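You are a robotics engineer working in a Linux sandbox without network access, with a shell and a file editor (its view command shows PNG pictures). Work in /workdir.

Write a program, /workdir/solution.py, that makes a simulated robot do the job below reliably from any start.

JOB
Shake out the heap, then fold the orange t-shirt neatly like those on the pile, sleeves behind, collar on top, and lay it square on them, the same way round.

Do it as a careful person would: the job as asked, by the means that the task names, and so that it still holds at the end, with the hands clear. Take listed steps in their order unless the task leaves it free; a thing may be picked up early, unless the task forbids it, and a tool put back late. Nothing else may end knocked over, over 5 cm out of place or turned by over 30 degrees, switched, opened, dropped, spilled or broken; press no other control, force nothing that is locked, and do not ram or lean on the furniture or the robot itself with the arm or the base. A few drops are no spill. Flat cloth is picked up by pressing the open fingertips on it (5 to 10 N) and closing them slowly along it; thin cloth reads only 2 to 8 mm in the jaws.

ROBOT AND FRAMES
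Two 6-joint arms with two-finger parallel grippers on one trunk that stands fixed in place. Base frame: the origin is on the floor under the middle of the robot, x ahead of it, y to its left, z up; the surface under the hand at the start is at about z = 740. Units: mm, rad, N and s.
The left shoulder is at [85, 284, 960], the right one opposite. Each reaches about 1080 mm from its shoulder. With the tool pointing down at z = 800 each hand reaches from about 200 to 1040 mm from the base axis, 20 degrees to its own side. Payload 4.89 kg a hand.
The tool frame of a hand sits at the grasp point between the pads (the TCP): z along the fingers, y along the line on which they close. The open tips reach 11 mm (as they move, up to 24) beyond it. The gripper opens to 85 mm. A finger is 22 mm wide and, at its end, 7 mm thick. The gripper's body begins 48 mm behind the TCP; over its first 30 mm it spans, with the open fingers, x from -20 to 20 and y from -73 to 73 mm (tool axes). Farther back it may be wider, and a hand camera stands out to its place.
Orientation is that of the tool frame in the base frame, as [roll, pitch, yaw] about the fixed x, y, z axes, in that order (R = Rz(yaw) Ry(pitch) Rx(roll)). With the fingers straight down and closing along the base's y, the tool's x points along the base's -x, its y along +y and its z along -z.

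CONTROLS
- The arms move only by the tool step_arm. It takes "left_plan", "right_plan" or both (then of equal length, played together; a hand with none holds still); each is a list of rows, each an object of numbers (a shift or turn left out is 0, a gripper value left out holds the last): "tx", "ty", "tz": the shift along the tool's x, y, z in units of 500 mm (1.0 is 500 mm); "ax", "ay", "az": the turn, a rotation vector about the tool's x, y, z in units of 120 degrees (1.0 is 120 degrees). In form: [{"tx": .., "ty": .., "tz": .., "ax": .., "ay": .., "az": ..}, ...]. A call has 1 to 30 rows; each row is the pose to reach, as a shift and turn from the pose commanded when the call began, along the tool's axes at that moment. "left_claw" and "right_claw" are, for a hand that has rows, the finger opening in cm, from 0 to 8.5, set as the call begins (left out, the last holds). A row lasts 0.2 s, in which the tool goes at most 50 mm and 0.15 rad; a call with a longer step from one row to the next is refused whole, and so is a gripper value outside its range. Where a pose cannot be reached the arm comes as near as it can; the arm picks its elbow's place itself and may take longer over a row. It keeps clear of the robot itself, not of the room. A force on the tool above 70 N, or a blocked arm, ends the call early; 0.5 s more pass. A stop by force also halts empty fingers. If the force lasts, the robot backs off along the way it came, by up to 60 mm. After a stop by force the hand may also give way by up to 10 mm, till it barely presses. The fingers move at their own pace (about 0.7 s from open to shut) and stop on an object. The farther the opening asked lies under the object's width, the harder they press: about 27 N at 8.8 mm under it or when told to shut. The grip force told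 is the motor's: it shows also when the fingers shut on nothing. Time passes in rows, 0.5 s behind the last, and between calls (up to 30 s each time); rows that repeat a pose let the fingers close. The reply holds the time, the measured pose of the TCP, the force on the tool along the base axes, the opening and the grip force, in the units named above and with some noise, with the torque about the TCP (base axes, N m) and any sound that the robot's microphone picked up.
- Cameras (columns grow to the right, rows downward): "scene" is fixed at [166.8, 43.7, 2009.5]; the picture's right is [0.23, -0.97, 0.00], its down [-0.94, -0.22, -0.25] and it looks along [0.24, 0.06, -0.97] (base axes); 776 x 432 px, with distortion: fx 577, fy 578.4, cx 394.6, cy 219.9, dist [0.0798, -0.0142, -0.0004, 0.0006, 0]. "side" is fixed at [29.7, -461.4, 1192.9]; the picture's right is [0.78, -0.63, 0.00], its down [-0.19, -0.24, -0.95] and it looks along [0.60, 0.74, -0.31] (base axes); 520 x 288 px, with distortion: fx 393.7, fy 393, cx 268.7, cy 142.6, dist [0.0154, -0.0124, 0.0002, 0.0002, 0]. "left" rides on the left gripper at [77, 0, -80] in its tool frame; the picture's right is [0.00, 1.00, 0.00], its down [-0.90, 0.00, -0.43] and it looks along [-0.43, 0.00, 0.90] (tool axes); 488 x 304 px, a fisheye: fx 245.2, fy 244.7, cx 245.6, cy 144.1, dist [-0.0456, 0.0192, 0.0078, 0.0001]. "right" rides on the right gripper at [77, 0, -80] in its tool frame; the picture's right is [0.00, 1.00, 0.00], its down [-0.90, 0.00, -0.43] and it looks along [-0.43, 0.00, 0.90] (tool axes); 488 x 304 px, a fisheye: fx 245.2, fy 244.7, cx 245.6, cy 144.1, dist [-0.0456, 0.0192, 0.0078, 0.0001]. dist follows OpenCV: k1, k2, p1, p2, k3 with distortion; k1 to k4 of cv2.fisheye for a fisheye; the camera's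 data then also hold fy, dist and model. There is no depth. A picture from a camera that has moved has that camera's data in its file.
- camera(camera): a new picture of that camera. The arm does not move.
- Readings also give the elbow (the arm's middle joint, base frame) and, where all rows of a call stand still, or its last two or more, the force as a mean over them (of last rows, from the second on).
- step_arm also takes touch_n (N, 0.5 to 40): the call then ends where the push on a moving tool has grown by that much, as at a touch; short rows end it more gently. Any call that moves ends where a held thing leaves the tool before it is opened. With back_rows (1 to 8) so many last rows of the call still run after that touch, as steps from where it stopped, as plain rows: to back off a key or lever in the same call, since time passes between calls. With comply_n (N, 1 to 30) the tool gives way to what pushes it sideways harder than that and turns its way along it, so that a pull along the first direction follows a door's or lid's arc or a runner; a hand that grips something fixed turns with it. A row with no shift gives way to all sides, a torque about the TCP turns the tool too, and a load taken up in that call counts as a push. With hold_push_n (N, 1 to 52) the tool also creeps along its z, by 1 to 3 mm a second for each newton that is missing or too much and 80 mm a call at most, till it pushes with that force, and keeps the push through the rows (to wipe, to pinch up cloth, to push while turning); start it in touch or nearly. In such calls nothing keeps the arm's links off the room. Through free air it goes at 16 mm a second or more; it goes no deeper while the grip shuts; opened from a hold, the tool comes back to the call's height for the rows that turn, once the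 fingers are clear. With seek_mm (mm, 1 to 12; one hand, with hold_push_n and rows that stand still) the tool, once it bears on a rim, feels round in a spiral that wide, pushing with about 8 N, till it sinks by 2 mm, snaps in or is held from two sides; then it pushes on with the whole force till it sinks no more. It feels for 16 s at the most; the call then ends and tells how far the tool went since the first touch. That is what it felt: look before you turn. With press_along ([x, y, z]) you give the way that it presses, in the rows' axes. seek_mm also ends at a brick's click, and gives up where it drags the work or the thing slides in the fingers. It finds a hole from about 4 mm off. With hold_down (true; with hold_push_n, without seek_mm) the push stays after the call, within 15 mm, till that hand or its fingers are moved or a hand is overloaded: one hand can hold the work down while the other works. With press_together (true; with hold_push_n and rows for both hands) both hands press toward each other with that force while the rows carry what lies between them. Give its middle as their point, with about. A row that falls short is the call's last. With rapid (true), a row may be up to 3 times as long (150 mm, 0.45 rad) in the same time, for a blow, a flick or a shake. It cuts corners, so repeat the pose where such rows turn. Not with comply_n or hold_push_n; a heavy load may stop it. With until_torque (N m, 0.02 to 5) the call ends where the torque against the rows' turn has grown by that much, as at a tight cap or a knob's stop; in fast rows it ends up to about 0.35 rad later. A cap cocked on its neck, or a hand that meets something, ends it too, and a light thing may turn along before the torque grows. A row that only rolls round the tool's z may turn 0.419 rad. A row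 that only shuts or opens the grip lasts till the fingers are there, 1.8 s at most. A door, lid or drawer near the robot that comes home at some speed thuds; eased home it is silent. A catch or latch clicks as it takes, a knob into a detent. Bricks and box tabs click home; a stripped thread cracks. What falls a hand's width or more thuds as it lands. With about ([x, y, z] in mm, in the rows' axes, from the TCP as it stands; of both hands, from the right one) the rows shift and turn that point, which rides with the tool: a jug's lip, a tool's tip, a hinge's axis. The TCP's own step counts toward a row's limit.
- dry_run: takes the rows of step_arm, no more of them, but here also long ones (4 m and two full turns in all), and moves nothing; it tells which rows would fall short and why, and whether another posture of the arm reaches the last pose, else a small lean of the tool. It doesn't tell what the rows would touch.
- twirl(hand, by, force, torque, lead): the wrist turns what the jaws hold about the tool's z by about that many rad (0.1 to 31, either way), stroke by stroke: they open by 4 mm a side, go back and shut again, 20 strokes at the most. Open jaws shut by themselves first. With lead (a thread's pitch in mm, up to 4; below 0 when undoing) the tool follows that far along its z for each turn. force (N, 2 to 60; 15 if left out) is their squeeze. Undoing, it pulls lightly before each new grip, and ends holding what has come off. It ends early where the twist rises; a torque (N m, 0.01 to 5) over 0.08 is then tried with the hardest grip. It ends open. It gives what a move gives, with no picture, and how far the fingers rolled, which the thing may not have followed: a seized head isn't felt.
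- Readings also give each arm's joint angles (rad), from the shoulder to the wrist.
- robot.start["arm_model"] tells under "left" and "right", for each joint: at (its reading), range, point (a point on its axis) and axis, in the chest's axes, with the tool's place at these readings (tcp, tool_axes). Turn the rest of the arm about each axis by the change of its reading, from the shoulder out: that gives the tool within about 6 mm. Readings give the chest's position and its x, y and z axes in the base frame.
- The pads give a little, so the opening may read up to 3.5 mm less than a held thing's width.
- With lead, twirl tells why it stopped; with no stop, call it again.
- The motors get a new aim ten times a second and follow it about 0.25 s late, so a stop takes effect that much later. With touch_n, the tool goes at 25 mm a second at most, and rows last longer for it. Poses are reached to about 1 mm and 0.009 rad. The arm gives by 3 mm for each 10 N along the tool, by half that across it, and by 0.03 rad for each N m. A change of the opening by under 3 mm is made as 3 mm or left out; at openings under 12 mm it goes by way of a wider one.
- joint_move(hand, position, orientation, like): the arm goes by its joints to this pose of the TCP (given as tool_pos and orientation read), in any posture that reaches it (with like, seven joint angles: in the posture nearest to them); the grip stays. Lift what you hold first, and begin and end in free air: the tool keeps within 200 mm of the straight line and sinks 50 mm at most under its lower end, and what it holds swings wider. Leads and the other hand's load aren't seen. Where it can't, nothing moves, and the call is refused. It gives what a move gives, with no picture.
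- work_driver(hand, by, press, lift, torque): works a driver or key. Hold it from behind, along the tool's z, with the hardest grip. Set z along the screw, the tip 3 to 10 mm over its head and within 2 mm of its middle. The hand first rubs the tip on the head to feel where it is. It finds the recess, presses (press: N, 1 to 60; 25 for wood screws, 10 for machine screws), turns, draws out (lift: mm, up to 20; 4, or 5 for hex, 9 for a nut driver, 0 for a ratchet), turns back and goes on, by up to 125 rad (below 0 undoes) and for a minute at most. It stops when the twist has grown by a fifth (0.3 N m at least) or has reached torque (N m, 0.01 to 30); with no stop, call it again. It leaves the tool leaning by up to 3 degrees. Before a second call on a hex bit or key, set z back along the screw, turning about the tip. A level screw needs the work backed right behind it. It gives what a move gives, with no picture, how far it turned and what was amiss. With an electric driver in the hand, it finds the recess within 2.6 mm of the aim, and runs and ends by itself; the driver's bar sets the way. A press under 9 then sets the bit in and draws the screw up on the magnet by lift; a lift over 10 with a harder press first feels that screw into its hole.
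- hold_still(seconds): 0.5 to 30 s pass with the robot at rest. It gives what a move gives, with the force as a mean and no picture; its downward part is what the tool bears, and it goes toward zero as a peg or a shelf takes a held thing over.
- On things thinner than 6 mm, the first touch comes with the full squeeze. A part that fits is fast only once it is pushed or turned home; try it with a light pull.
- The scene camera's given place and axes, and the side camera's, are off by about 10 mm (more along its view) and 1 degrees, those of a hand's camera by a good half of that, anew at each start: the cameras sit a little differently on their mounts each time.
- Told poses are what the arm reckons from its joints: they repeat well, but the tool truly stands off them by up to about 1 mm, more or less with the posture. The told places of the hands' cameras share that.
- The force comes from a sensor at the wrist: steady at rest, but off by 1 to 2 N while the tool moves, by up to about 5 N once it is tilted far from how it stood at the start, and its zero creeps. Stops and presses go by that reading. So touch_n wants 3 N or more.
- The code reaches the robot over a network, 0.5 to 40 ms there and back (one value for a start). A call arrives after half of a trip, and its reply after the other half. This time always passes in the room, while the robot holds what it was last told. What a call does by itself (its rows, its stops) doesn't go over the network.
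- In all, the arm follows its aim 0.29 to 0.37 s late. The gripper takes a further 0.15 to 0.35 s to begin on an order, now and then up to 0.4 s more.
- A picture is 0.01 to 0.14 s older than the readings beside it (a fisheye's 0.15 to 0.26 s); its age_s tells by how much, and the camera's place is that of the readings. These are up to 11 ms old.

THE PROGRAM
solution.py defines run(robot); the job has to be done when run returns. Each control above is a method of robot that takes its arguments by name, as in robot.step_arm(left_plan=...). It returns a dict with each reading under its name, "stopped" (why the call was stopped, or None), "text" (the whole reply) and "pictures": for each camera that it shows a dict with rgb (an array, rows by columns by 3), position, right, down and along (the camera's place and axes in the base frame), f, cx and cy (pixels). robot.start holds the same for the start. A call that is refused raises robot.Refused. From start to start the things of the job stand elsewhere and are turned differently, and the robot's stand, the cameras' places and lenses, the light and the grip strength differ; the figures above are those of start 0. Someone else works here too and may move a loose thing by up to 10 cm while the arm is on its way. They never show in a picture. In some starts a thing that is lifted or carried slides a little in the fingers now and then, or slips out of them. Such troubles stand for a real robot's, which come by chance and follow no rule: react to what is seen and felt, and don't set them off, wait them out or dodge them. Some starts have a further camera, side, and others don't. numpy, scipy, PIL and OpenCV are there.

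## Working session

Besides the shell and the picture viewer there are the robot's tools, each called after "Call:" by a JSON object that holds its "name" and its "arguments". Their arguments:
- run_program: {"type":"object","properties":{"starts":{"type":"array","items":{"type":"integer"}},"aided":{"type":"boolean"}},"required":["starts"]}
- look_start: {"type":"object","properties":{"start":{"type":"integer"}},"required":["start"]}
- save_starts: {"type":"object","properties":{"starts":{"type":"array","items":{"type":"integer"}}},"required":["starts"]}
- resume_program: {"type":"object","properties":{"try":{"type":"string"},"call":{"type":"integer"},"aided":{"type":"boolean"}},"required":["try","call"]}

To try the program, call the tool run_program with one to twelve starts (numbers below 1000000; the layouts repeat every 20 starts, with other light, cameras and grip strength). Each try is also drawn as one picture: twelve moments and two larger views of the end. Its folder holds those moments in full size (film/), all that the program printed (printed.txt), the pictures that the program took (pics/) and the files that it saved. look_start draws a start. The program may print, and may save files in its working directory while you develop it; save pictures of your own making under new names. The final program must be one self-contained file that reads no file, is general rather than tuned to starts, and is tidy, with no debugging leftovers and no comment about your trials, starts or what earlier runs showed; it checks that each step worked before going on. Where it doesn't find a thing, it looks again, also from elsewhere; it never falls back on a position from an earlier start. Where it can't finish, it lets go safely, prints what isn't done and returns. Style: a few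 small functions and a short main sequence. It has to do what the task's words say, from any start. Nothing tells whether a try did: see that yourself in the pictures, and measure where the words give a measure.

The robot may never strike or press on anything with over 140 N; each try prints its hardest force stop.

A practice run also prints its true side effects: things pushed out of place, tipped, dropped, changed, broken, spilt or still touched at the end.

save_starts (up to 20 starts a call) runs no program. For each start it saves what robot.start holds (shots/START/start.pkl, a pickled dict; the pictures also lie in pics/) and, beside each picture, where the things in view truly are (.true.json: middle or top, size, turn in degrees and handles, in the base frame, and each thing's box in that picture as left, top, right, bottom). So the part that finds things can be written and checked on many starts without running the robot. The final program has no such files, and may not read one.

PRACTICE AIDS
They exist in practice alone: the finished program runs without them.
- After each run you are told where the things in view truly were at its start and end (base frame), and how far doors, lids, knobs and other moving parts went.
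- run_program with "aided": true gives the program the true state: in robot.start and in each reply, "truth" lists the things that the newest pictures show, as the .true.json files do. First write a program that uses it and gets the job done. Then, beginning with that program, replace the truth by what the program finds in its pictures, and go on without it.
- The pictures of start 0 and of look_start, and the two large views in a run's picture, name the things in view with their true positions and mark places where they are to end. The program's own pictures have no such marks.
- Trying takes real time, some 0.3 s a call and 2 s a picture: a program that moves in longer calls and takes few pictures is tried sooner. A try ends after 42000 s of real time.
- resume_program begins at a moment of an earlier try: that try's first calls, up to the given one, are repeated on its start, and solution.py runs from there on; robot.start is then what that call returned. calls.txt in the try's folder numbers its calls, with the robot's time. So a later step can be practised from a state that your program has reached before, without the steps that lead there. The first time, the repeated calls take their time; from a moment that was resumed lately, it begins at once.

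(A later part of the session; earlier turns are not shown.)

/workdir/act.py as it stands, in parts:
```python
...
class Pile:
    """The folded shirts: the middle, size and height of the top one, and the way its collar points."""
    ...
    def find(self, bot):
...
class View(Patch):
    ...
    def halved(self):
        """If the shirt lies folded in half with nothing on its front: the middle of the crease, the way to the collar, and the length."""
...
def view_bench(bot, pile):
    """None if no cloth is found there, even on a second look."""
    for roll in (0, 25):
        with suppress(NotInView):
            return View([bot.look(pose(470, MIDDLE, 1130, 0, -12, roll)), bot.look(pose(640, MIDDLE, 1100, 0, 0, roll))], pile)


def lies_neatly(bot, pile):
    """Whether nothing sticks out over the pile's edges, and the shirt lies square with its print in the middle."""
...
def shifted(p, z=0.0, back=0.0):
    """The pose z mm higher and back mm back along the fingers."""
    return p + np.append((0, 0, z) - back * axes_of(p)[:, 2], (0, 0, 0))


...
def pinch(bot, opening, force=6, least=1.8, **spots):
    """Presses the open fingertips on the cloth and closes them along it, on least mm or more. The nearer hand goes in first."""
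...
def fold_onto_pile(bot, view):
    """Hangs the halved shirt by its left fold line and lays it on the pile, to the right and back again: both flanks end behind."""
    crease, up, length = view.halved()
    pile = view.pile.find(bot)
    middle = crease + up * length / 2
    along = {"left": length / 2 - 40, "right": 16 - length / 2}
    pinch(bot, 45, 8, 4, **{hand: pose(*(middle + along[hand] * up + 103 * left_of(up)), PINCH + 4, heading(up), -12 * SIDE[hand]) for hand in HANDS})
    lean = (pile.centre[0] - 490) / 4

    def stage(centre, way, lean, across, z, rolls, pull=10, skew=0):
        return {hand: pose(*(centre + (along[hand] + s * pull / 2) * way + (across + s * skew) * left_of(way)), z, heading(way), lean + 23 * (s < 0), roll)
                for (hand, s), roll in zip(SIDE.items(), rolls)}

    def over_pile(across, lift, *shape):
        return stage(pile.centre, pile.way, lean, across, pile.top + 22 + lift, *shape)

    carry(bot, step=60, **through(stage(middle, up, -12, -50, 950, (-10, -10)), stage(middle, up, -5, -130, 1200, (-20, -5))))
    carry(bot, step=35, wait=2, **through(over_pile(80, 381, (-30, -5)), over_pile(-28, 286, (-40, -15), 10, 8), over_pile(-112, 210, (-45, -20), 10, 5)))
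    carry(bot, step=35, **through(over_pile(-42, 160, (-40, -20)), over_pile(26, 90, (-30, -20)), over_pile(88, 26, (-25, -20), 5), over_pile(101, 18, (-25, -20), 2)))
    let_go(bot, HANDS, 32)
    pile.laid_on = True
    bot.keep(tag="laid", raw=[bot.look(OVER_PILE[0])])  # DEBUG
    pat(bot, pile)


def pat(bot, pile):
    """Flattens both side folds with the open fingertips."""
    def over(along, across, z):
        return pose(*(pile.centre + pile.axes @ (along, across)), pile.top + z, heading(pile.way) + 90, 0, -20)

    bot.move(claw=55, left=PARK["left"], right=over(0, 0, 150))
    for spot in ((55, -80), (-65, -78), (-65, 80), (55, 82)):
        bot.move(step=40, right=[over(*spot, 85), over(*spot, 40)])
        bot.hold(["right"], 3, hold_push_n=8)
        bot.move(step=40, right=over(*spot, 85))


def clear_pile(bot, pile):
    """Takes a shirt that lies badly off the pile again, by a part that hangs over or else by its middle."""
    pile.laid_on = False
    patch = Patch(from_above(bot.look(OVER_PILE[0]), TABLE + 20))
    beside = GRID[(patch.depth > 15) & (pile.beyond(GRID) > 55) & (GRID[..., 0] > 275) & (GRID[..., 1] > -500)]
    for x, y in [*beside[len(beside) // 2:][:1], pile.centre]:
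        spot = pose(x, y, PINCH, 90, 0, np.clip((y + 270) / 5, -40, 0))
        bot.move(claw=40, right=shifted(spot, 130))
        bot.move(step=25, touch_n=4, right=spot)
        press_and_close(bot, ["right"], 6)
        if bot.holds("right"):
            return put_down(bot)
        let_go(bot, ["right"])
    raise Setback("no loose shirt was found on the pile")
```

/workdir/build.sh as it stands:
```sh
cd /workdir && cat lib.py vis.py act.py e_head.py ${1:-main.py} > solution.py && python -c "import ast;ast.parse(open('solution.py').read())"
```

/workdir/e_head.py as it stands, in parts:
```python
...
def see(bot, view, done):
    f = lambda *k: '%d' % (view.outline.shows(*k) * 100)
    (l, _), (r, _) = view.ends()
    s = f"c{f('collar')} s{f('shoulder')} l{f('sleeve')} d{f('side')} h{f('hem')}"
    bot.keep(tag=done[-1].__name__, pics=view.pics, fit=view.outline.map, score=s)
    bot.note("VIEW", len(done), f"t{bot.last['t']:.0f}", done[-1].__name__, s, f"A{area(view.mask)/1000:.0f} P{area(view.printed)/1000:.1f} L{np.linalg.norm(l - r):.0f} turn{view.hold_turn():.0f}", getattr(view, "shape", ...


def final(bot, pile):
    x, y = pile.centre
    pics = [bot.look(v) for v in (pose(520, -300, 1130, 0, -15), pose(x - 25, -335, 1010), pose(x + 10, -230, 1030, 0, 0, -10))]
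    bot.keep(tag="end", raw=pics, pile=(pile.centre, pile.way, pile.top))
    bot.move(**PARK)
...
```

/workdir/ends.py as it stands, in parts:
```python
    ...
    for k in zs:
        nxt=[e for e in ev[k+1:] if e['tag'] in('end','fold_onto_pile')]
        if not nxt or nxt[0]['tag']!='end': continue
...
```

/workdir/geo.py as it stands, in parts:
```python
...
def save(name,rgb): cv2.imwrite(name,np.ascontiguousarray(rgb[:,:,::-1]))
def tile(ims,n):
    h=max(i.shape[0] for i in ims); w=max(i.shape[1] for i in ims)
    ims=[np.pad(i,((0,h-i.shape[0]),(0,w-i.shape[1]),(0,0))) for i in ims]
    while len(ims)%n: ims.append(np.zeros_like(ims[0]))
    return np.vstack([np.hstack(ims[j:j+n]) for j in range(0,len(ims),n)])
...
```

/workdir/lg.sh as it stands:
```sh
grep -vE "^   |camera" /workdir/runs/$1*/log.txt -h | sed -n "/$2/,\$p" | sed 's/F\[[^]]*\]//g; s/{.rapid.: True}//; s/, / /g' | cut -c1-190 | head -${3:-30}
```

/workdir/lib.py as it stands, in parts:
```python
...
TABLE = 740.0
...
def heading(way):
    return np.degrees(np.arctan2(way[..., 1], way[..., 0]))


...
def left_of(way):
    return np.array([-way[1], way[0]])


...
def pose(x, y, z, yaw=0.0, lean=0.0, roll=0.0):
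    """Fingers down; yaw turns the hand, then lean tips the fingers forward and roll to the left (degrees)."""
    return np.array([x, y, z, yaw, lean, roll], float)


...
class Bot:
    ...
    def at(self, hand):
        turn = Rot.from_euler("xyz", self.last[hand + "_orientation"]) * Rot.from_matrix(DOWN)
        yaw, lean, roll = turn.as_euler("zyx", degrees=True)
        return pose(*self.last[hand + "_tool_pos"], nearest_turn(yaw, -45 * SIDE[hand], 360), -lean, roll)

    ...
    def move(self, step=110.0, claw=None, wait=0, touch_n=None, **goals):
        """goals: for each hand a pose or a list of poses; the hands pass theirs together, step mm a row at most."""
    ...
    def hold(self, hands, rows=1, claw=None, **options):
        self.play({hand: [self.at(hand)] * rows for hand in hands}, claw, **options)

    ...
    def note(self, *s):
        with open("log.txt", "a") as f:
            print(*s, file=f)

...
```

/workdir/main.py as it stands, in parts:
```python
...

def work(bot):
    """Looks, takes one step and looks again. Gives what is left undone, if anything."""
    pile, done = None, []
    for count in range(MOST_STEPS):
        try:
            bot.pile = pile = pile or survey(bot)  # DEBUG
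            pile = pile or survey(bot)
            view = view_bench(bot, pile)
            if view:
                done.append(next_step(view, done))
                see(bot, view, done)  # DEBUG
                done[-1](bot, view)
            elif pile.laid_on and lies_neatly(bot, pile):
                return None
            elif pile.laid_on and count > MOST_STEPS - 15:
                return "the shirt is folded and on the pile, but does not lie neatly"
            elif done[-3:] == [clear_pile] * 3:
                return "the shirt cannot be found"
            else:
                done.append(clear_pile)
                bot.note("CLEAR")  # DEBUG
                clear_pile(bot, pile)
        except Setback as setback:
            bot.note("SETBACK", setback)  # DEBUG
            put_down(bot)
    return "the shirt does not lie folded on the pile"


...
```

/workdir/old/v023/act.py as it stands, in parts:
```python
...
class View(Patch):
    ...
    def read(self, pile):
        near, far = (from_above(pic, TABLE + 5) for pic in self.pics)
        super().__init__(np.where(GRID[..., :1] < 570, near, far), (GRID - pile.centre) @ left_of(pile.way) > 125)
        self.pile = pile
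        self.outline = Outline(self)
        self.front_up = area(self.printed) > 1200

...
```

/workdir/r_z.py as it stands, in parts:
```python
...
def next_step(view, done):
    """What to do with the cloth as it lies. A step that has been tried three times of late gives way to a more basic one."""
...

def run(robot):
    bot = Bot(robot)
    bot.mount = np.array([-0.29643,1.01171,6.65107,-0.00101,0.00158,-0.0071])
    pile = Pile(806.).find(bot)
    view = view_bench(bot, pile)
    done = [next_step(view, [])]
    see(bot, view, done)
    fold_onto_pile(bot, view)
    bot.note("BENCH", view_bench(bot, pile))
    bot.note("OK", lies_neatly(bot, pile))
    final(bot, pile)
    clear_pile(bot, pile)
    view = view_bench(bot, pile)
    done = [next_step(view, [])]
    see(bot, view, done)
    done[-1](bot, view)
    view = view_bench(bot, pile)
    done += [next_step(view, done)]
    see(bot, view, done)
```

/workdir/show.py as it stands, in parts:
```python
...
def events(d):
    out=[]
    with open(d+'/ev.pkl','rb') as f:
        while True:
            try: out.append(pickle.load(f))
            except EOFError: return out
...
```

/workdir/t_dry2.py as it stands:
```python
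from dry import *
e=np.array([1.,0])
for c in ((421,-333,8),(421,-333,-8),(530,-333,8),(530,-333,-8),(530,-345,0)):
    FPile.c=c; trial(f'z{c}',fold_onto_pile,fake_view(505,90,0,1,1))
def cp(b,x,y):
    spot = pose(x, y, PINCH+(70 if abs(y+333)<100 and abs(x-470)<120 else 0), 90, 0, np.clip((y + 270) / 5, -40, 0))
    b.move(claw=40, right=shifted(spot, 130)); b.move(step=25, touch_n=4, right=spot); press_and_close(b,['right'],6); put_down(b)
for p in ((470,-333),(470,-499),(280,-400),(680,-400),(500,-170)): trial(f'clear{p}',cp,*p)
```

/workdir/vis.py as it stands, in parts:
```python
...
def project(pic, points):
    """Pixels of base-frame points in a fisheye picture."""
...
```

```bash
cd /workdir && grep -v "^       C" runs/024_start3/log.txt | cut -c1-200 | sed -n '1,200p' | awk 'NR>8' | sed 's/{.rapid.: True}//; s/^\[ *[0-9.]*s /[/' ; grep -A1 "hold_push_n': 8" runs/024_start3/log.txt | grep "^       C" | cut -c1-140
```

```text
[t=273.6] step 5 85   | l [480, 360, 1200, 0, 0, 0] F[-0.6, -0.4, -0.9] w85.2 | r [519, -299, 1130, 0, -15, 0] F[0.5, 0.7, 1.0] w84.8
[t=273.6] camera  | l [480, 360, 1200, 0, 0, 0] F[-0.6, -0.4, -0.9] w85.2 | r [519, -299, 1130, 0, -15, 0] F[0.5, 0.7, 1.0] w84.8
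PILE [ 455. -335.] 4.3 [229. 204.] 806
[t=274.6] step 1 None   | l [480, 360, 1200, 0, 0, 0] F[-1.4, -0.2, -0.8] w85.2 | r [479, -300, 1149, 0, 0, 0] F[-0.1, 0.0, -0.6] w84.8
[t=276.9] step 8 45   | l [480, 360, 1200, 0, 0, 0] F[-0.3, 0.0, -0.6] w85.2 | r [393, 197, 817, 0, 12, 0] F[-0.5, -0.4, -0.3] w44.8
[t=278.5] step 5 45   | l [576, 196, 816, 0, -12, 0] F[-0.1, 1.0, -0.1] w45.2 | r [394, 197, 817, 0, 12, 0] F[-0.4, 0.2, -0.8] w44.8
[t=279.6] step 2 None   | l [578, 198, 772, 0, -12, 0] F[-0.3, 0.4, 0.5] w45.2 | r [392, 198, 771, 0, 12, 0] F[-0.5, -0.6, 0.6] w44.8
[t=280.7] step 2 None {'hold_push_n': 8}  | l [577, 198, 767, 0, -12, 0] F[0.4, 0.3, 2.7] w45.6 | r [393, 198, 768, 0, 12, 0] F[-2.4, -0.5, 6.4] w45.2
[t=284.9] step 1 0 {'hold_push_n': 8}  | l [577, 197, 769, 0, -12, 0] F[0.0, -0.5, 7.7] w7.2 | r [394, 198, 769, 0, 12, 0] F[-0.8, 0.2, 7.4] w4.0
[t=287.4] step 9 None   | l [582, -36, 1196, 0, -5, -20] F[-5.7, -0.3, -1.4] w6.8 | r [388, -36, 1195, -1, 18, -5] F[3.0, -0.3, -1.3] w3.6
[t=291.6] step 18 None   | l [549, -437, 1041, 4, -9, -45] F[-5.3, -0.3, -2.0] w6.8 | r [358, -459, 1037, 5, 15, -20] F[2.4, 1.1, 0.5] w3.6
[t=294.3] step 10 None   | l [531, -229, 846, 4, -8, -26] F[-3.8, -0.4, 0.3] w6.8 | r [341, -244, 846, 4, 14, -20] F[1.6, 0.5, 1.2] w3.6
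[t=295.6] step 1 32 {}  | l [531, -228, 845, 4, -9, -25] F[-1.1, 0.4, -0.5] w32.0 | r [341, -244, 846, 4, 14, -20] F[-0.3, 0.5, 0.1] w31.6
[t=296.5] step 1 None   | l [541, -199, 908, 4, -8, -25] F[-1.1, 0.1, -0.5] w32.0 | r [324, -220, 910, 4, 14, -20] F[-0.9, 0.4, 0.2] w31.6
[t=299.5] step 7 None   | l [620, 359, 1101, 0, 0, 0] F[-0.3, 0.0, -1.3] w32.0 | r [324, -221, 910, 4, 14, -20] F[0.0, 0.4, 0.5] w31.6
[t=301.2] step 5 None   | l [620, 358, 1100, 0, 0, 0] F[-0.3, -0.6, 0.1] w32.0 | r [479, -300, 1150, 0, 0, 0] F[0.0, -0.5, -0.7] w31.6
[t=304.1] step 3 85   | l [480, 361, 1200, 0, 0, 0] F[0.7, -0.1, -1.2] w85.2 | r [521, -300, 1129, 0, -15, 0] F[-0.1, -0.3, 0.8] w85.2
[t=304.1] camera  | l [480, 361, 1200, 0, 0, 0] F[0.7, -0.1, -1.2] w85.2 | r [521, -300, 1129, 0, -15, 0] F[-0.1, -0.3, 0.8] w85.2
[t=306.0] step 6 55   | l [480, 360, 1200, 0, 0, 0] F[0.0, -0.5, -1.0] w55.2 | r [454, -336, 957, 95, 0, -20] F[-0.3, 0.2, 1.9] w55.2
[t=307.7] step 5 None   | l [480, 360, 1200, 0, 0, 0] F[-0.3, -0.7, -0.8] w55.2 | r [516, -410, 846, 94, 0, -20] F[-0.4, 0.5, 1.8] w55.2
[t=309.0] step 3 None {'hold_push_n': 8}  | l [480, 360, 1200, 0, 0, 0] F[-0.3, -0.7, -0.9] w55.2 | r [516, -412, 844, 94, 0, -20] F[-0.8, 1.0, 3.0] w55.2
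[t=310.1] step 2 None   | l [480, 360, 1200, 0, 0, 0] F[-0.4, -0.6, -0.9] w55.2 | r [516, -411, 890, 94, 0, -20] F[-0.6, 0.0, 1.3] w55.2
[t=311.8] step 5 None   | l [480, 360, 1200, 0, 0, 0] F[-0.1, 0.0, -0.4] w55.2 | r [396, -419, 847, 95, 0, -20] F[-0.2, 0.2, 3.1] w55.2
[t=313.0] step 3 None {'hold_push_n': 8}  | l [480, 360, 1200, 0, 0, 0] F[0.1, -0.2, -0.4] w55.2 | r [396, -419, 844, 95, 0, -20] F[0.3, 1.1, 3.7] w55.6
[t=314.1] step 2 None   | l [480, 360, 1200, 0, 0, 0] F[-0.1, -0.2, -0.5] w55.2 | r [396, -418, 891, 94, 0, -20] F[-0.3, 0.4, 1.4] w55.2
[t=316.0] step 6 None   | l [480, 360, 1200, 0, 0, 0] F[-0.3, -0.3, -0.5] w55.2 | r [384, -261, 846, 94, 0, -20] F[0.1, 0.2, 3.1] w55.2
[t=317.3] step 3 None {'hold_push_n': 8}  | l [480, 360, 1200, 0, 0, 0] F[-0.1, -0.3, -0.3] w55.2 | r [384, -262, 844, 94, 0, -20] F[-0.8, 0.9, 3.4] w55.2
[t=318.4] step 2 None   | l [480, 360, 1200, 0, 0, 0] F[-0.1, -0.3, 0.0] w55.2 | r [384, -260, 890, 94, 0, -20] F[-0.7, 0.2, 1.5] w55.2
[t=320.3] step 6 None   | l [480, 360, 1200, 0, 0, 0] F[-0.3, -0.3, -0.4] w55.2 | r [504, -249, 846, 95, 0, -20] F[-0.4, -0.1, 2.3] w55.2
[t=321.6] step 3 None {'hold_push_n': 8}  | l [480, 360, 1200, 0, 0, 0] F[0.0, -0.3, -0.2] w55.2 | r [504, -250, 843, 95, 0, -20] F[0.1, 0.6, 3.2] w55.2
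[t=322.6] step 2 None   | l [480, 360, 1200, 0, 0, 0] F[-0.3, 0.4, -0.5] w55.2 | r [503, -249, 891, 94, 0, -20] F[-0.2, 0.8, 1.7] w55.2
[t=324.7] step 7 85   | l [480, 360, 1200, 0, 0, 0] F[-0.3, -0.1, -0.1] w85.2 | r [468, 90, 1130, 0, -12, 0] F[0.5, -0.3, 1.1] w85.2
[t=324.7] camera  | l [480, 360, 1200, 0, 0, 0] F[-0.3, -0.1, -0.1] w85.2 | r [468, 90, 1130, 0, -12, 0] F[0.5, -0.3, 1.1] w85.2
[t=326.0] step 3 85   | l [480, 361, 1200, 0, 0, 0] F[-0.1, -0.6, -1.0] w85.2 | r [640, 90, 1099, 0, 0, 0] F[0.2, -0.8, 0.8] w85.2
[t=326.0] camera  | l [480, 361, 1200, 0, 0, 0] F[-0.1, -0.6, -1.0] w85.2 | r [640, 90, 1099, 0, 0, 0] F[0.2, -0.8, 0.8] w85.2
[t=327.4] step 3 85   | l [480, 360, 1200, 0, 0, 0] F[0.0, 0.2, -0.5] w85.2 | r [469, 90, 1130, 0, -12, 25] F[0.2, -0.7, -1.0] w85.2
[t=327.4] camera  | l [480, 360, 1200, 0, 0, 0] F[0.0, 0.2, -0.5] w85.2 | r [469, 90, 1130, 0, -12, 25] F[0.2, -0.7, -1.0] w85.2
[t=328.7] step 3 85   | l [481, 360, 1200, 0, 0, 0] F[0.0, 0.1, -0.9] w85.2 | r [640, 89, 1099, 0, -1, 25] F[0.1, -0.6, -1.6] w85.2
[t=328.7] camera  | l [481, 360, 1200, 0, 0, 0] F[0.0, 0.1, -0.9] w85.2 | r [640, 89, 1099, 0, -1, 25] F[0.1, -0.6, -1.6] w85.2
BENCH None
[t=330.4] step 5 85   | l [480, 359, 1200, 0, 0, 0] F[-0.2, -0.3, -0.3] w85.2 | r [519, -299, 1129, 0, -14, 0] F[0.5, -0.1, 0.7] w85.2
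[t=330.4] camera  | l [480, 359, 1200, 0, 0, 0] F[-0.2, -0.3, -0.3] w85.2 | r [519, -299, 1129, 0, -14, 0] F[0.5, -0.1, 0.7] w85.2
NEAT [15.0, -14.0, -1.0, 1.0, 4288.0, 1520.0] [[13.0, 13.0], [8.0, 15.0]]
OK True
[t=331.5] step 2 85   | l [480, 361, 1200, 0, 0, 0] F[0.1, 0.0, -0.2] w85.2 | r [520, -300, 1130, 0, -15, 0] F[0.3, -0.2, 0.8] w85.2
[t=331.5] camera  | l [480, 361, 1200, 0, 0, 0] F[0.1, 0.0, -0.2] w85.2 | r [520, -300, 1130, 0, -15, 0] F[0.3, -0.2, 0.8] w85.2
[t=332.8] step 3 85   | l [480, 359, 1200, 0, 0, 0] F[0.2, 0.1, -0.3] w85.2 | r [430, -336, 1010, 0, 0, 0] F[0.3, -0.4, 0.1] w85.2
[t=332.8] camera  | l [480, 359, 1200, 0, 0, 0] F[0.2, 0.1, -0.3] w85.2 | r [430, -336, 1010, 0, 0, 0] F[0.3, -0.4, 0.1] w85.2
[t=334.1] step 3 85   | l [480, 360, 1200, 0, 0, 0] F[-0.2, -0.3, -0.8] w85.2 | r [465, -230, 1030, 0, 0, -10] F[-0.3, -0.2, 0.7] w85.2
[t=334.1] camera  | l [480, 360, 1200, 0, 0, 0] F[-0.2, -0.3, -0.8] w85.2 | r [465, -230, 1030, 0, 0, -10] F[-0.3, -0.2, 0.7] w85.2
[t=335.2] step 2 None   | l [480, 360, 1200, 0, 0, 0] F[0.1, -0.5, -0.4] w85.2 | r [479, -300, 1150, 0, 0, 0] F[-0.8, 0.1, -0.8] w85.2
[t=336.3] step 2 85   | l [479, 361, 1200, 0, 0, 0] F[-0.5, 0.0, -0.8] w85.2 | r [520, -300, 1130, 0, -15, 0] F[0.1, -0.5, 1.1] w85.2
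[t=336.3] camera  | l [479, 361, 1200, 0, 0, 0] F[-0.5, 0.0, -0.8] w85.2 | r [520, -300, 1130, 0, -15, 0] F[0.1, -0.5, 1.1] w85.2
[t=338.3] step 6 40   | l [479, 360, 1200, 0, 0, 0] F[-0.2, 0.1, -1.1] w85.2 | r [454, -337, 897, 90, 0, -13] F[-0.1, 0.3, 1.3] w40.4
[t=341.5] step 6 None {'touch_n': 4} stopped in row 4 (right hand): the force on the tool changed by as much as was asked; the  | l [479, 361, 1200, 0, 0, 0] F[-0.4, 0.3, -0.8] w85.2 | r [456,
[t=342.6] step 2 None {'hold_push_n': 6}  | l [479, 360, 1200, 0, 0, 0] F[-0.6, 0.0, -0.9] w85.2 | r [456, -337, 841, 90, 0, -13] F[-0.5, -0.1, 5.5] w40.8
[t=348.3] step 1 0 {'hold_push_n': 6}  | l [479, 360, 1200, 0, 0, 0] F[-0.5, 0.1, -1.2] w85.2 | r [456, -336, 843, 90, 0, -13] F[-0.3, 0.1, 6.1] w4.4
[t=350.0] step 1 40 {}  | l [479, 361, 1200, 0, 0, 0] F[-0.5, 0.3, -0.8] w39.6 | r [456, -336, 843, 90, 0, -13] F[-0.4, 0.0, 6.3] w4.4
[t=351.1] step 2 None   | l [480, 359, 1200, 0, 0, 0] F[-0.9, -0.3, -1.1] w39.6 | r [456, -336, 843, 90, 0, -13] F[-0.2, 0.1, 6.1] w4.4
[t=354.6] step 14 None   | l [480, 360, 1200, 0, 0, 0] F[-0.1, -0.1, -0.7] w39.6 | r [480, 89, 1250, 0, 20, 25] F[-0.9, -0.3, -3.7] w4.0
[t=356.4] step 6 None   | l [481, 360, 1200, 0, 0, 0] F[0.4, 0.0, -0.7] w39.6 | r [522, 94, 839, 0, 0, 1] F[0.0, -0.6, 0.7] w4.0
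[t=358.1] step 1 50 {}  | l [481, 360, 1200, 0, 0, 0] F[0.2, 0.2, -0.8] w39.6 | r [522, 94, 839, 0, 0, 1] F[-0.5, -0.5, 0.4] w49.6
[t=359.0] step 1 None   | l [481, 360, 1200, 0, 0, 0] F[-0.2, 0.0, -0.4] w39.6 | r [522, 93, 909, 0, 0, 0] F[0.2, -0.1, -0.6] w49.6
[t=360.5] step 4 85   | l [479, 360, 1200, 0, 0, 0] F[-0.1, -0.4, -1.0] w85.2 | r [470, 90, 1131, 0, -12, 0] F[0.3, -0.2, 0.3] w85.2
[t=360.5] camera  | l [479, 360, 1200, 0, 0, 0] F[-0.1, -0.4, -1.0] w85.2 | r [470, 90, 1131, 0, -12, 0] F[0.3, -0.2, 0.3] w85.2
[t=361.9] step 3 85   | l [480, 360, 1200, 0, 0, 0] F[-0.1, -0.7, -0.9] w85.2 | r [640, 89, 1099, 0, 0, 0] F[-0.2, -0.2, 0.0] w85.2
[t=361.9] camera  | l [480, 360, 1200, 0, 0, 0] F[-0.1, -0.7, -0.9] w85.2 | r [640, 89, 1099, 0, 0, 0] F[-0.2, -0.2, 0.0] w85.2
VIEW 1 t362 lift_heap c0 s0 l0 d0 h0 A27 P2.4 L174 turn-67 
[t=363.7] step 4 None   | l [480, 360, 1200, 0, 0, 0] F[-0.4, 0.1, -1.0] w85.2 | r [480, -300, 1151, 0, 0, 0] F[-0.6, 0.1, 0.3] w85.2
[t=365.8] step 7 35   | l [524, 115, 871, -90, 0, 0] F[-0.3, -0.5, -0.2] w34.8 | r [480, -300, 1150, 0, 0, 0] F[-0.2, -0.2, -0.1] w85.2
[t=367.5] step 5 35   | l [524, 115, 806, -90, 0, 0] F[-0.7, -0.4, 1.1] w34.8 | r [480, -300, 1150, 0, 0, 0] F[-0.1, -0.3, -0.2] w85.2
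[t=373.1] step 1 0 {}  | l [524, 115, 806, -90, 0, 0] F[-0.4, -0.5, 0.3] w6.8 | r [480, -299, 1150, 0, 0, 0] F[-0.3, -0.3, -0.1] w85.2
[t=375.3] step 7 None   | l [640, 338, 1410, -90, 45, 0] F[-0.7, -2.3, -2.6] w6.0 | r [480, -299, 1151, 0, 0, 0] F[0.5, -0.3, -0.1] w85.2
[t=377.8] step 9 None   | l [640, 338, 1411, -90, 45, 0] F[-0.7, -2.1, -2.8] w3.6 | r [480, -300, 1150, 0, 0, 0] F[-0.4, 0.0, 0.1] w85.2
[t=381.5] step 15 None   | l [342, -133, 776, -120, 0, 0] F[0.8, 1.4, 4.4] w3.6 | r [480, -300, 1150, 0, 0, 0] F[0.0, -0.4, -0.8] w85.2
[t=383.5] step 1 30 {}  | l [342, -134, 776, -120, 0, 0] F[-0.2, -0.1, -0.4] w30.4 | r [480, -300, 1151, 0, 0, 0] F[0.0, -0.2, -0.5] w85.2
[t=384.4] step 1 None   | l [343, -133, 844, -120, 0, 0] F[-0.7, 0.5, -0.8] w30.4 | r [480, -300, 1151, 0, 0, 0] F[0.0, -0.3, 0.1] w85.2
[t=386.7] step 7 85   | l [480, 360, 1200, 0, 0, 0] F[-0.5, -0.7, -0.4] w84.8 | r [471, 90, 1129, 0, -12, 0] F[0.8, -0.1, 0.4] w85.2
[t=386.7] camera  | l [480, 360, 1200, 0, 0, 0] F[-0.5, -0.7, -0.4] w84.8 | r [471, 90, 1129, 0, -12, 0] F[0.8, -0.1, 0.4] w85.2
[t=387.9] step 3 85   | l [481, 360, 1200, 0, 0, 0] F[-0.8, -0.3, -0.6] w84.8 | r [641, 89, 1099, 0, 0, 0] F[0.3, -0.3, -0.2] w85.2
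[t=387.9] camera  | l [481, 360, 1200, 0, 0, 0] F[-0.8, -0.3, -0.6] w84.8 | r [641, 89, 1099, 0, 0, 0] F[0.3, -0.3, -0.2] w85.2
VIEW 2 t388 hang_by_left_end c0 s0 l0 d0 h0 A40 P0.8 L273 turn-30 
       C[[580, 253, 752], [601, -83, 743], [490, -103, 741], [490, 268, 741]] N[605, 93, 747] open 0.48 top 773.0
       C[[582, 229, 753], [599, -70, 743], [485, -97, 741], [491, 268, 741]] N[603, 108, 747] open 0.44 top 775.0
       C[[540, -242, 811], [567, -358, 812], [482, -348, 811], [455, -351, 827]] N[564, -326, 818] open 0.28 top 864.0
       C[[540, -242, 811], [567, -358, 812], [482, -348, 811], [454, -350, 827]] N[564, -326, 818] open 0.29 top 847.0
       C[[540, -242, 811], [567, -358, 812], [482, -348, 811], [454, -350, 828]] N[564, -325, 817] open 0.29 top 854.0
       C[[540, -242, 811], [567, -358, 812], [482, -348, 811], [455, -350, 828]] N[565, -325, 817] open 0.29 top 854.0
```

```bash
cd /workdir && python - <<'E'
s=open('ends.py').read()
s=s.replace("if e['tag'] in('end','fold_onto_pile')]","if e['tag'] in('end','fold_onto_pile')]")
open('ends.py','w').write(s)
E
python ends.py 024
```

```text
   3 seen far/near/left/right 4 -1 6 9 h50/95 [24. 36.] top 44 corners [[-113 99] [-78 -98] [122 -106] [114 105]] neck [109.  -1.] own [[92 84] [108 -34] [25 -16] [-2 -16]]
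```

View /workdir/view/e.png

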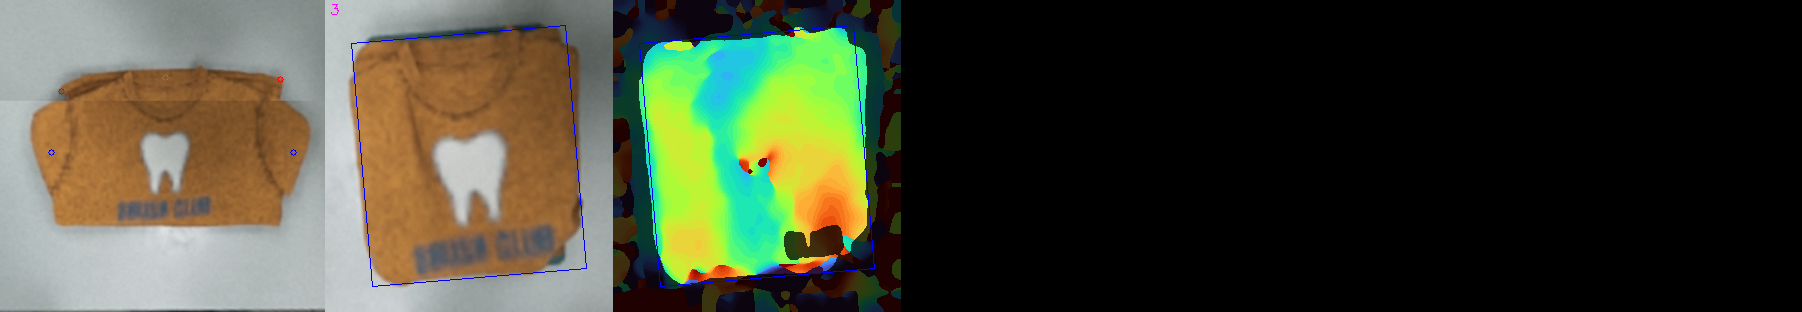

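```bash
cd /workdir && python - <<'E'
from show import *
ev=events('runs/024_start3')
L=[e for e in ev if e['tag']=='laid'][0]; E=[e for e in ev if e['tag']=='end'][0]
ims=[]
for p in [L['raw'][0]]+E['raw']:
    uv=project(p,np.array([440,-345,830.])).astype(int); r=int(150*245/np.linalg.norm(np.array(p['position'])-[440,-345,830]))+12
    im=cv2.copyMakeBorder(p['rgb'],200,200,200,200,0)[uv[1]+200-r:uv[1]+200+r,uv[0]+200-r:uv[0]+200+r]
    ims.append(cv2.resize(im,(450,450),interpolation=cv2.INTER_CUBIC))
save('view/a.png',tile(ims,4))
E
ls runs/024_start3/film; grep -n "camera" runs/024_start3/calls.txt | tail -22 | tr '\n' ' '
```

```text
00_0s.png
01_22s.png
02_43s.png
03_68s.png
04_91s.png
05_114s.png
06_143s.png
07_170s.png
08_214s.png
09_268s.png
10_317s.png
11_388s.png
156:156 256.4 s camera 161:161 264.4 s camera 163:163 265.7 s camera 165:165 267.5 s camera 167:167 268.6 s camera 169:169 270.4 s camera 171:171 271.7 s camera 173:173 273.6 s camera 188:188 304.1 s camera 203:203 324.7 s camera 205:205 326.0 s camera 207:207 327.4 s camera 209:209 328.7 s camera 211:211 330.4 s camera 213:213 331.6 s camera 215:215 332.9 s camera 217:217 334.1 s camera 220:220 336.3 s camera 232:232 360.5 s camera 234:234 361.9 s camera 245:245 386.7 s camera 247:247 388.0 s camera 
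```

View /workdir/view/a.png

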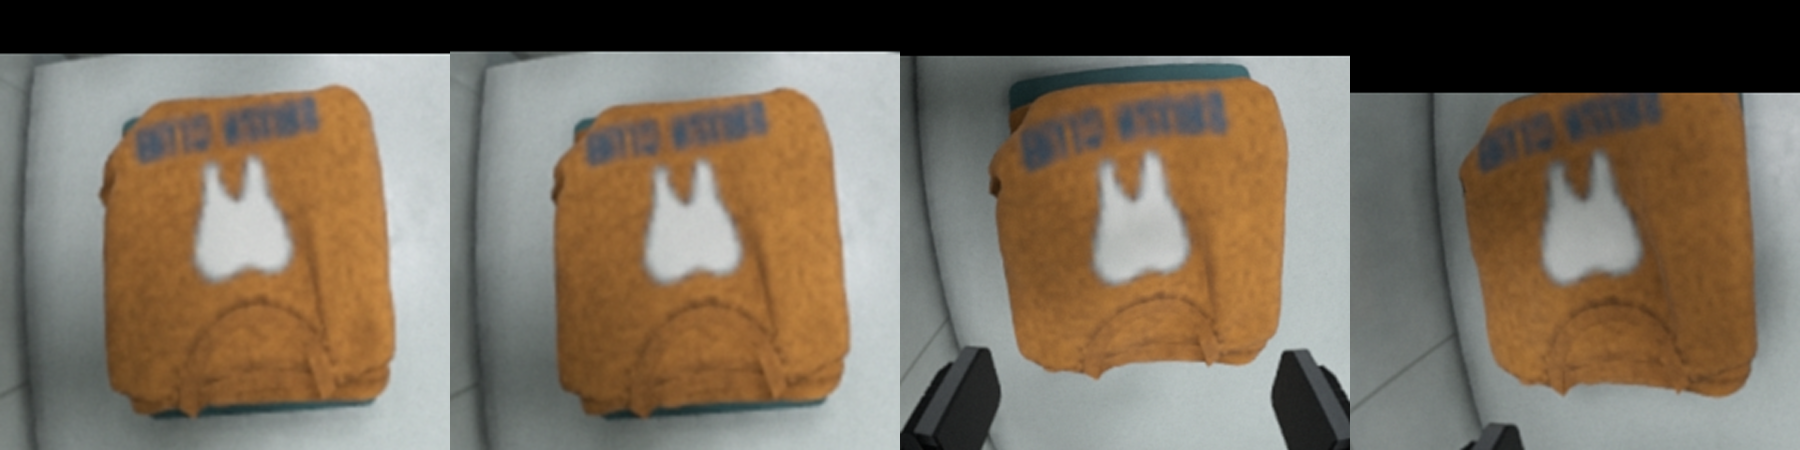

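```bash
cd /workdir
python - <<'E'
s=open('/workdir/act.py').read()
i=s.index('def pat('); j=s.index('def clear_pile')
s=s[:i]+'''def pat(bot, spots, level, yaw, roll=0.0):
    """Flattens folds that lie on that level with the right hand's open fingertips."""
    for spot in spots:
        bot.move(step=60, claw=40, right=[shifted(bot.at("right"), max(0, level + 90 - bot.at("right")[2])), pose(*spot, level + 90, yaw, 0, roll), pose(*spot, level + 48, yaw, 0, roll)])
        bot.move(step=20, touch_n=7, right=pose(*spot, level + 18, yaw, 0, roll))
        bot.hold(["right"], 2)  # DEBUG
    bot.move(right=shifted(bot.at("right"), 150))


'''+s[j:]
s=s.replace("    pat(bot, pile)\n","    pat(bot, pile.centre + np.array([(-85, 80), (0, 82), (70, 82), (70, -82), (0, -82), (-75, -70)]) @ pile.axes.T, pile.top, heading(pile.way) + 90, -20)\n")
open('/workdir/act.py','w').write(s)
m=open('/workdir/main.py').read()
i=m.index('def work(bot)')
open('/workdir/r_z.py','w').write(m[:i]+'''
def run(robot):
    bot = Bot(robot)
    bot.mount = np.array([-0.29643,1.01171,6.65107,-0.00101,0.00158,-0.0071])
    pile = Pile(806.).find(bot)
    view = view_bench(bot, pile)
    crease, up, length = view.halved()
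    pat(bot, [crease + 10 * up + u * left_of(up) for u in (-60, -120, -100)], TABLE, heading(up))
    view = view_bench(bot, pile)
    done = [next_step(view, [])]
    see(bot, view, done)
    fold_onto_pile(bot, view)
    bot.note("OK", lies_neatly(bot, pile))
    final(bot, pile)
''')
E
sh build.sh r_z.py
```

```text
(no output)
```

Call:
{"name": "resume_program", "arguments": {"try": "021_start3", "call": 165, "aided": true}}

```text
start 3: the program ran to its end; ended at 359 s after 65 calls; force stops 0; side effects: none; picture: runs/025_start3/film.png
truly, at the start (base frame, mm): orange t-shirt middle [491.0, 87.0, 772.0], its own corners (two of the hem, then the upper outer ends) [[428.0, 97.0, 741.0], [502.0, 84.0, 741.0], [573.0, -1.0, 741.0], [440.0, 20.0, 741.0]], the middle of its top edge [538.0, -22.0, 743.0], 18% lying open; folded orange t-shirt middle [456.0, -334.0, 800.0], turned -85.0 degrees; folded orange t-shirt middle [462.0, -336.0, 779.0], turned -84.0 degrees; folded orange t-shirt middle [468.0, -332.0, 758.0], turned -87.0 degrees; shirt board middle [461.0, -337.0, 744.0], turned -86.0 degrees
truly, at the end (base frame, mm): orange t-shirt middle [450.0, -337.0, 822.0], its own corners (two of the hem, then the upper outer ends) [[547.0, -253.0, 812.0], [562.0, -352.0, 812.0], [482.0, -355.0, 811.0], [461.0, -352.0, 831.0]], the middle of its top edge [563.0, -327.0, 819.0], 29% lying open; folded orange t-shirt middle [456.0, -334.0, 800.0], turned -86.0 degrees; folded orange t-shirt middle [462.0, -336.0, 779.0], turned -84.0 degrees; folded orange t-shirt middle [468.0, -332.0, 758.0], turned -87.0 degrees; shirt board middle [461.0, -337.0, 744.0], turned -86.0 degrees
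```

```bash
cd /workdir && grep -A1 -E "step 2 None \{\} |step 1 0 |NEAT|camera" runs/025_start3/log.txt | sed -E 's/^\[ *[0-9.]*s /[/; s/\| l \[480, 3[56][0-9], 1[12][09][09].*w8[45].. \|/|/; s/C\[\[.*open/open/' | grep -v "^--" | paste - - | cut -c1-200; python ends.py 025
```

```text
[t=268.6] camera  | r [520, -300, 1130, 0, -15, 0] F[0.8, 0.2, 0.4] w84.8	       open 0.48 top 777.0
[t=270.6] camera  | r [470, 90, 1130, 0, -12, 0] F[0.2, -0.2, 0.6] w84.8	       open 0.48 top 777.0
[t=271.9] camera  | r [640, 90, 1101, 0, 0, 0] F[-0.2, 0.3, 0.2] w84.8	       open 0.48 top 777.0
[t=278.3] step 2 None {}  | r [389, 36, 768, 0, 0, 0] F[-0.3, -0.7, 2.8] w40.0	       open 0.48 top 777.0
[t=282.9] step 2 None {}  | r [389, -25, 767, 0, 0, 0] F[-0.6, -0.5, 2.7] w40.0	       open 0.48 top 777.0
[t=287.3] step 2 None {}  | r [389, -5, 767, 0, 0, 0] F[-0.4, -0.6, 2.8] w40.0	       open 0.48 top 777.0
[t=290.6] camera  | r [468, 91, 1130, 0, -12, 0] F[0.1, 0.1, 0.2] w85.2	       open 0.48 top 777.0
[t=291.9] camera  | r [641, 90, 1101, 0, 0, 0] F[-0.4, 0.0, -0.1] w85.2	       open 0.48 top 777.0
[t=293.7] camera  | r [518, -300, 1130, 0, -15, 0] F[0.4, 0.0, 1.0] w85.2	       open 0.48 top 777.0
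[t=306.5] step 1 0 {'hold_push_n': 8}  | l [576, 197, 769, 0, -12, 0] F[-0.4, -0.6, 8.7] w6.8 | r [393, 196, 770, 0, 12, 0] F[-0.4, -0.5, 8.2] w6.4	       open 0.44 top 774.0
[t=324.3] camera  | r [520, -300, 1129, 0, -15, 0] F[-0.3, -0.4, 1.3] w85.2	       open 0.28 top 845.0
[t=330.0] step 2 None {}  | r [364, -262, 844, 94, 0, -20] F[-1.0, -0.1, 5.8] w39.6	       open 0.29 top 845.0
[t=334.0] step 2 None {}  | r [448, -255, 844, 94, 0, -20] F[-0.9, -0.5, 5.8] w39.6	       open 0.29 top 845.0
[t=338.1] step 2 None {}  | r [517, -249, 842, 95, 0, -20] F[0.0, 1.2, 5.1] w40.0	       open 0.29 top 845.0
[t=342.4] step 2 None {}  | r [530, -413, 843, 94, 0, -20] F[0.7, 1.7, 4.6] w39.6	       open 0.29 top 845.0
[t=346.4] step 2 None {}  | r [461, -418, 843, 94, 0, -20] F[0.1, 0.3, 6.1] w39.6	       open 0.29 top 845.0
[t=350.4] step 2 None {}  | r [384, -412, 846, 94, 0, -20] F[-0.7, 0.2, 5.3] w40.0	       open 0.29 top 840.0
[t=353.7] camera  | r [521, -301, 1131, 0, -15, 0] F[0.2, -0.7, 0.9] w85.2	       open 0.29 top 841.0
NEAT [14.0, -17.0, -1.0, 0.0, 4452.0, 1396.0] [[10.0, 14.0], [8.0, 8.0]]	OK True
[t=354.9] camera  | r [520, -299, 1130, 0, -15, 0] F[0.4, -0.3, 1.2] w85.2	       open 0.29 top 841.0
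[t=356.2] camera  | r [429, -336, 1010, 0, 0, 0] F[0.2, 0.1, 0.1] w85.2	       open 0.29 top 841.0
[t=357.5] camera  | r [464, -229, 1030, 0, 0, -10] F[-0.1, -0.2, 0.7] w85.2	       open 0.29 top 841.0
   3 seen far/near/left/right 2 2 7 4 h50/95 [23. 32.] top 31 corners [[-121 97] [-117 -91] [118 -100] [107 109]] neck [107.  -0.] own [[96 74] [104 -25] [24 -23] [4 -18]]
```

View /workdir/view/e.png

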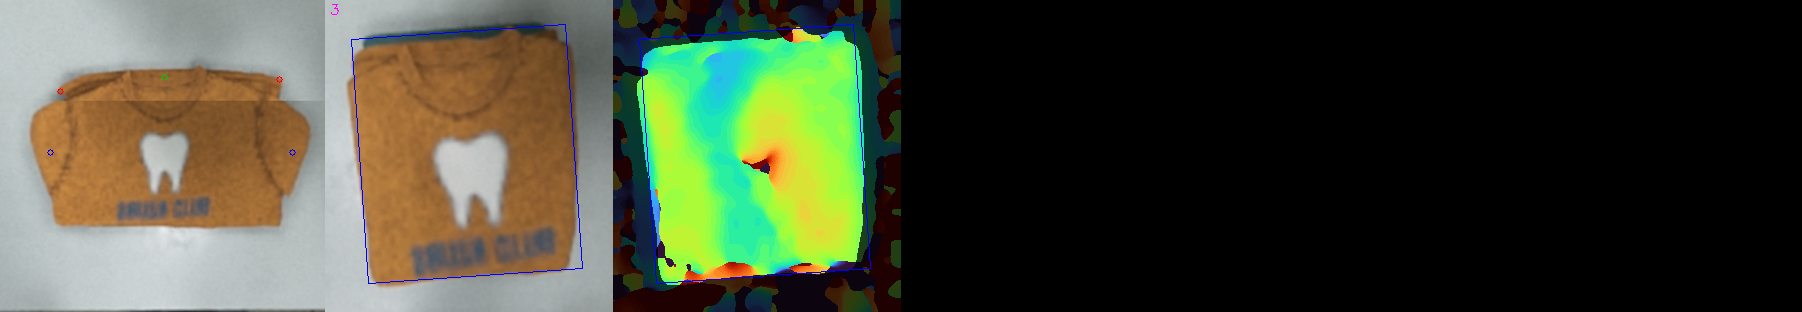

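```bash
cd /workdir
python - <<'E'
s=open('/workdir/act.py').read()
s=s.replace('''    pile = view.pile.find(bot)
''','''    pat(bot, [crease + 10 * up + u * left_of(up) for u in (-65, -115)], TABLE, heading(up))
    pile = view.pile.find(bot)
''').replace("pinch(bot, 45, 8, 4, **","pinch(bot, 45, 8, 4.5, **").replace("        bot.hold([\"right\"], 2)  # DEBUG\n","        bot.hold([\"right\"], 1)\n")
open('/workdir/act.py','w').write(s)
E
sh build.sh; python t_dry2.py 2>&1 | head -8
```

```text
z(421, -333, 8) 54s min mutual 87
z(421, -333, -8) 53s min mutual 87
z(530, -333, 8) 54s min mutual 86
z(530, -333, -8) 53s min mutual 85
z(530, -345, 0) 53s min mutual 86
     (17, {'straight': (np.float64(0.32), 'l', [617, -452, 1038])})
clear(470, -333) 14s min mutual 140
clear(470, -499) 14s min mutual 140
```

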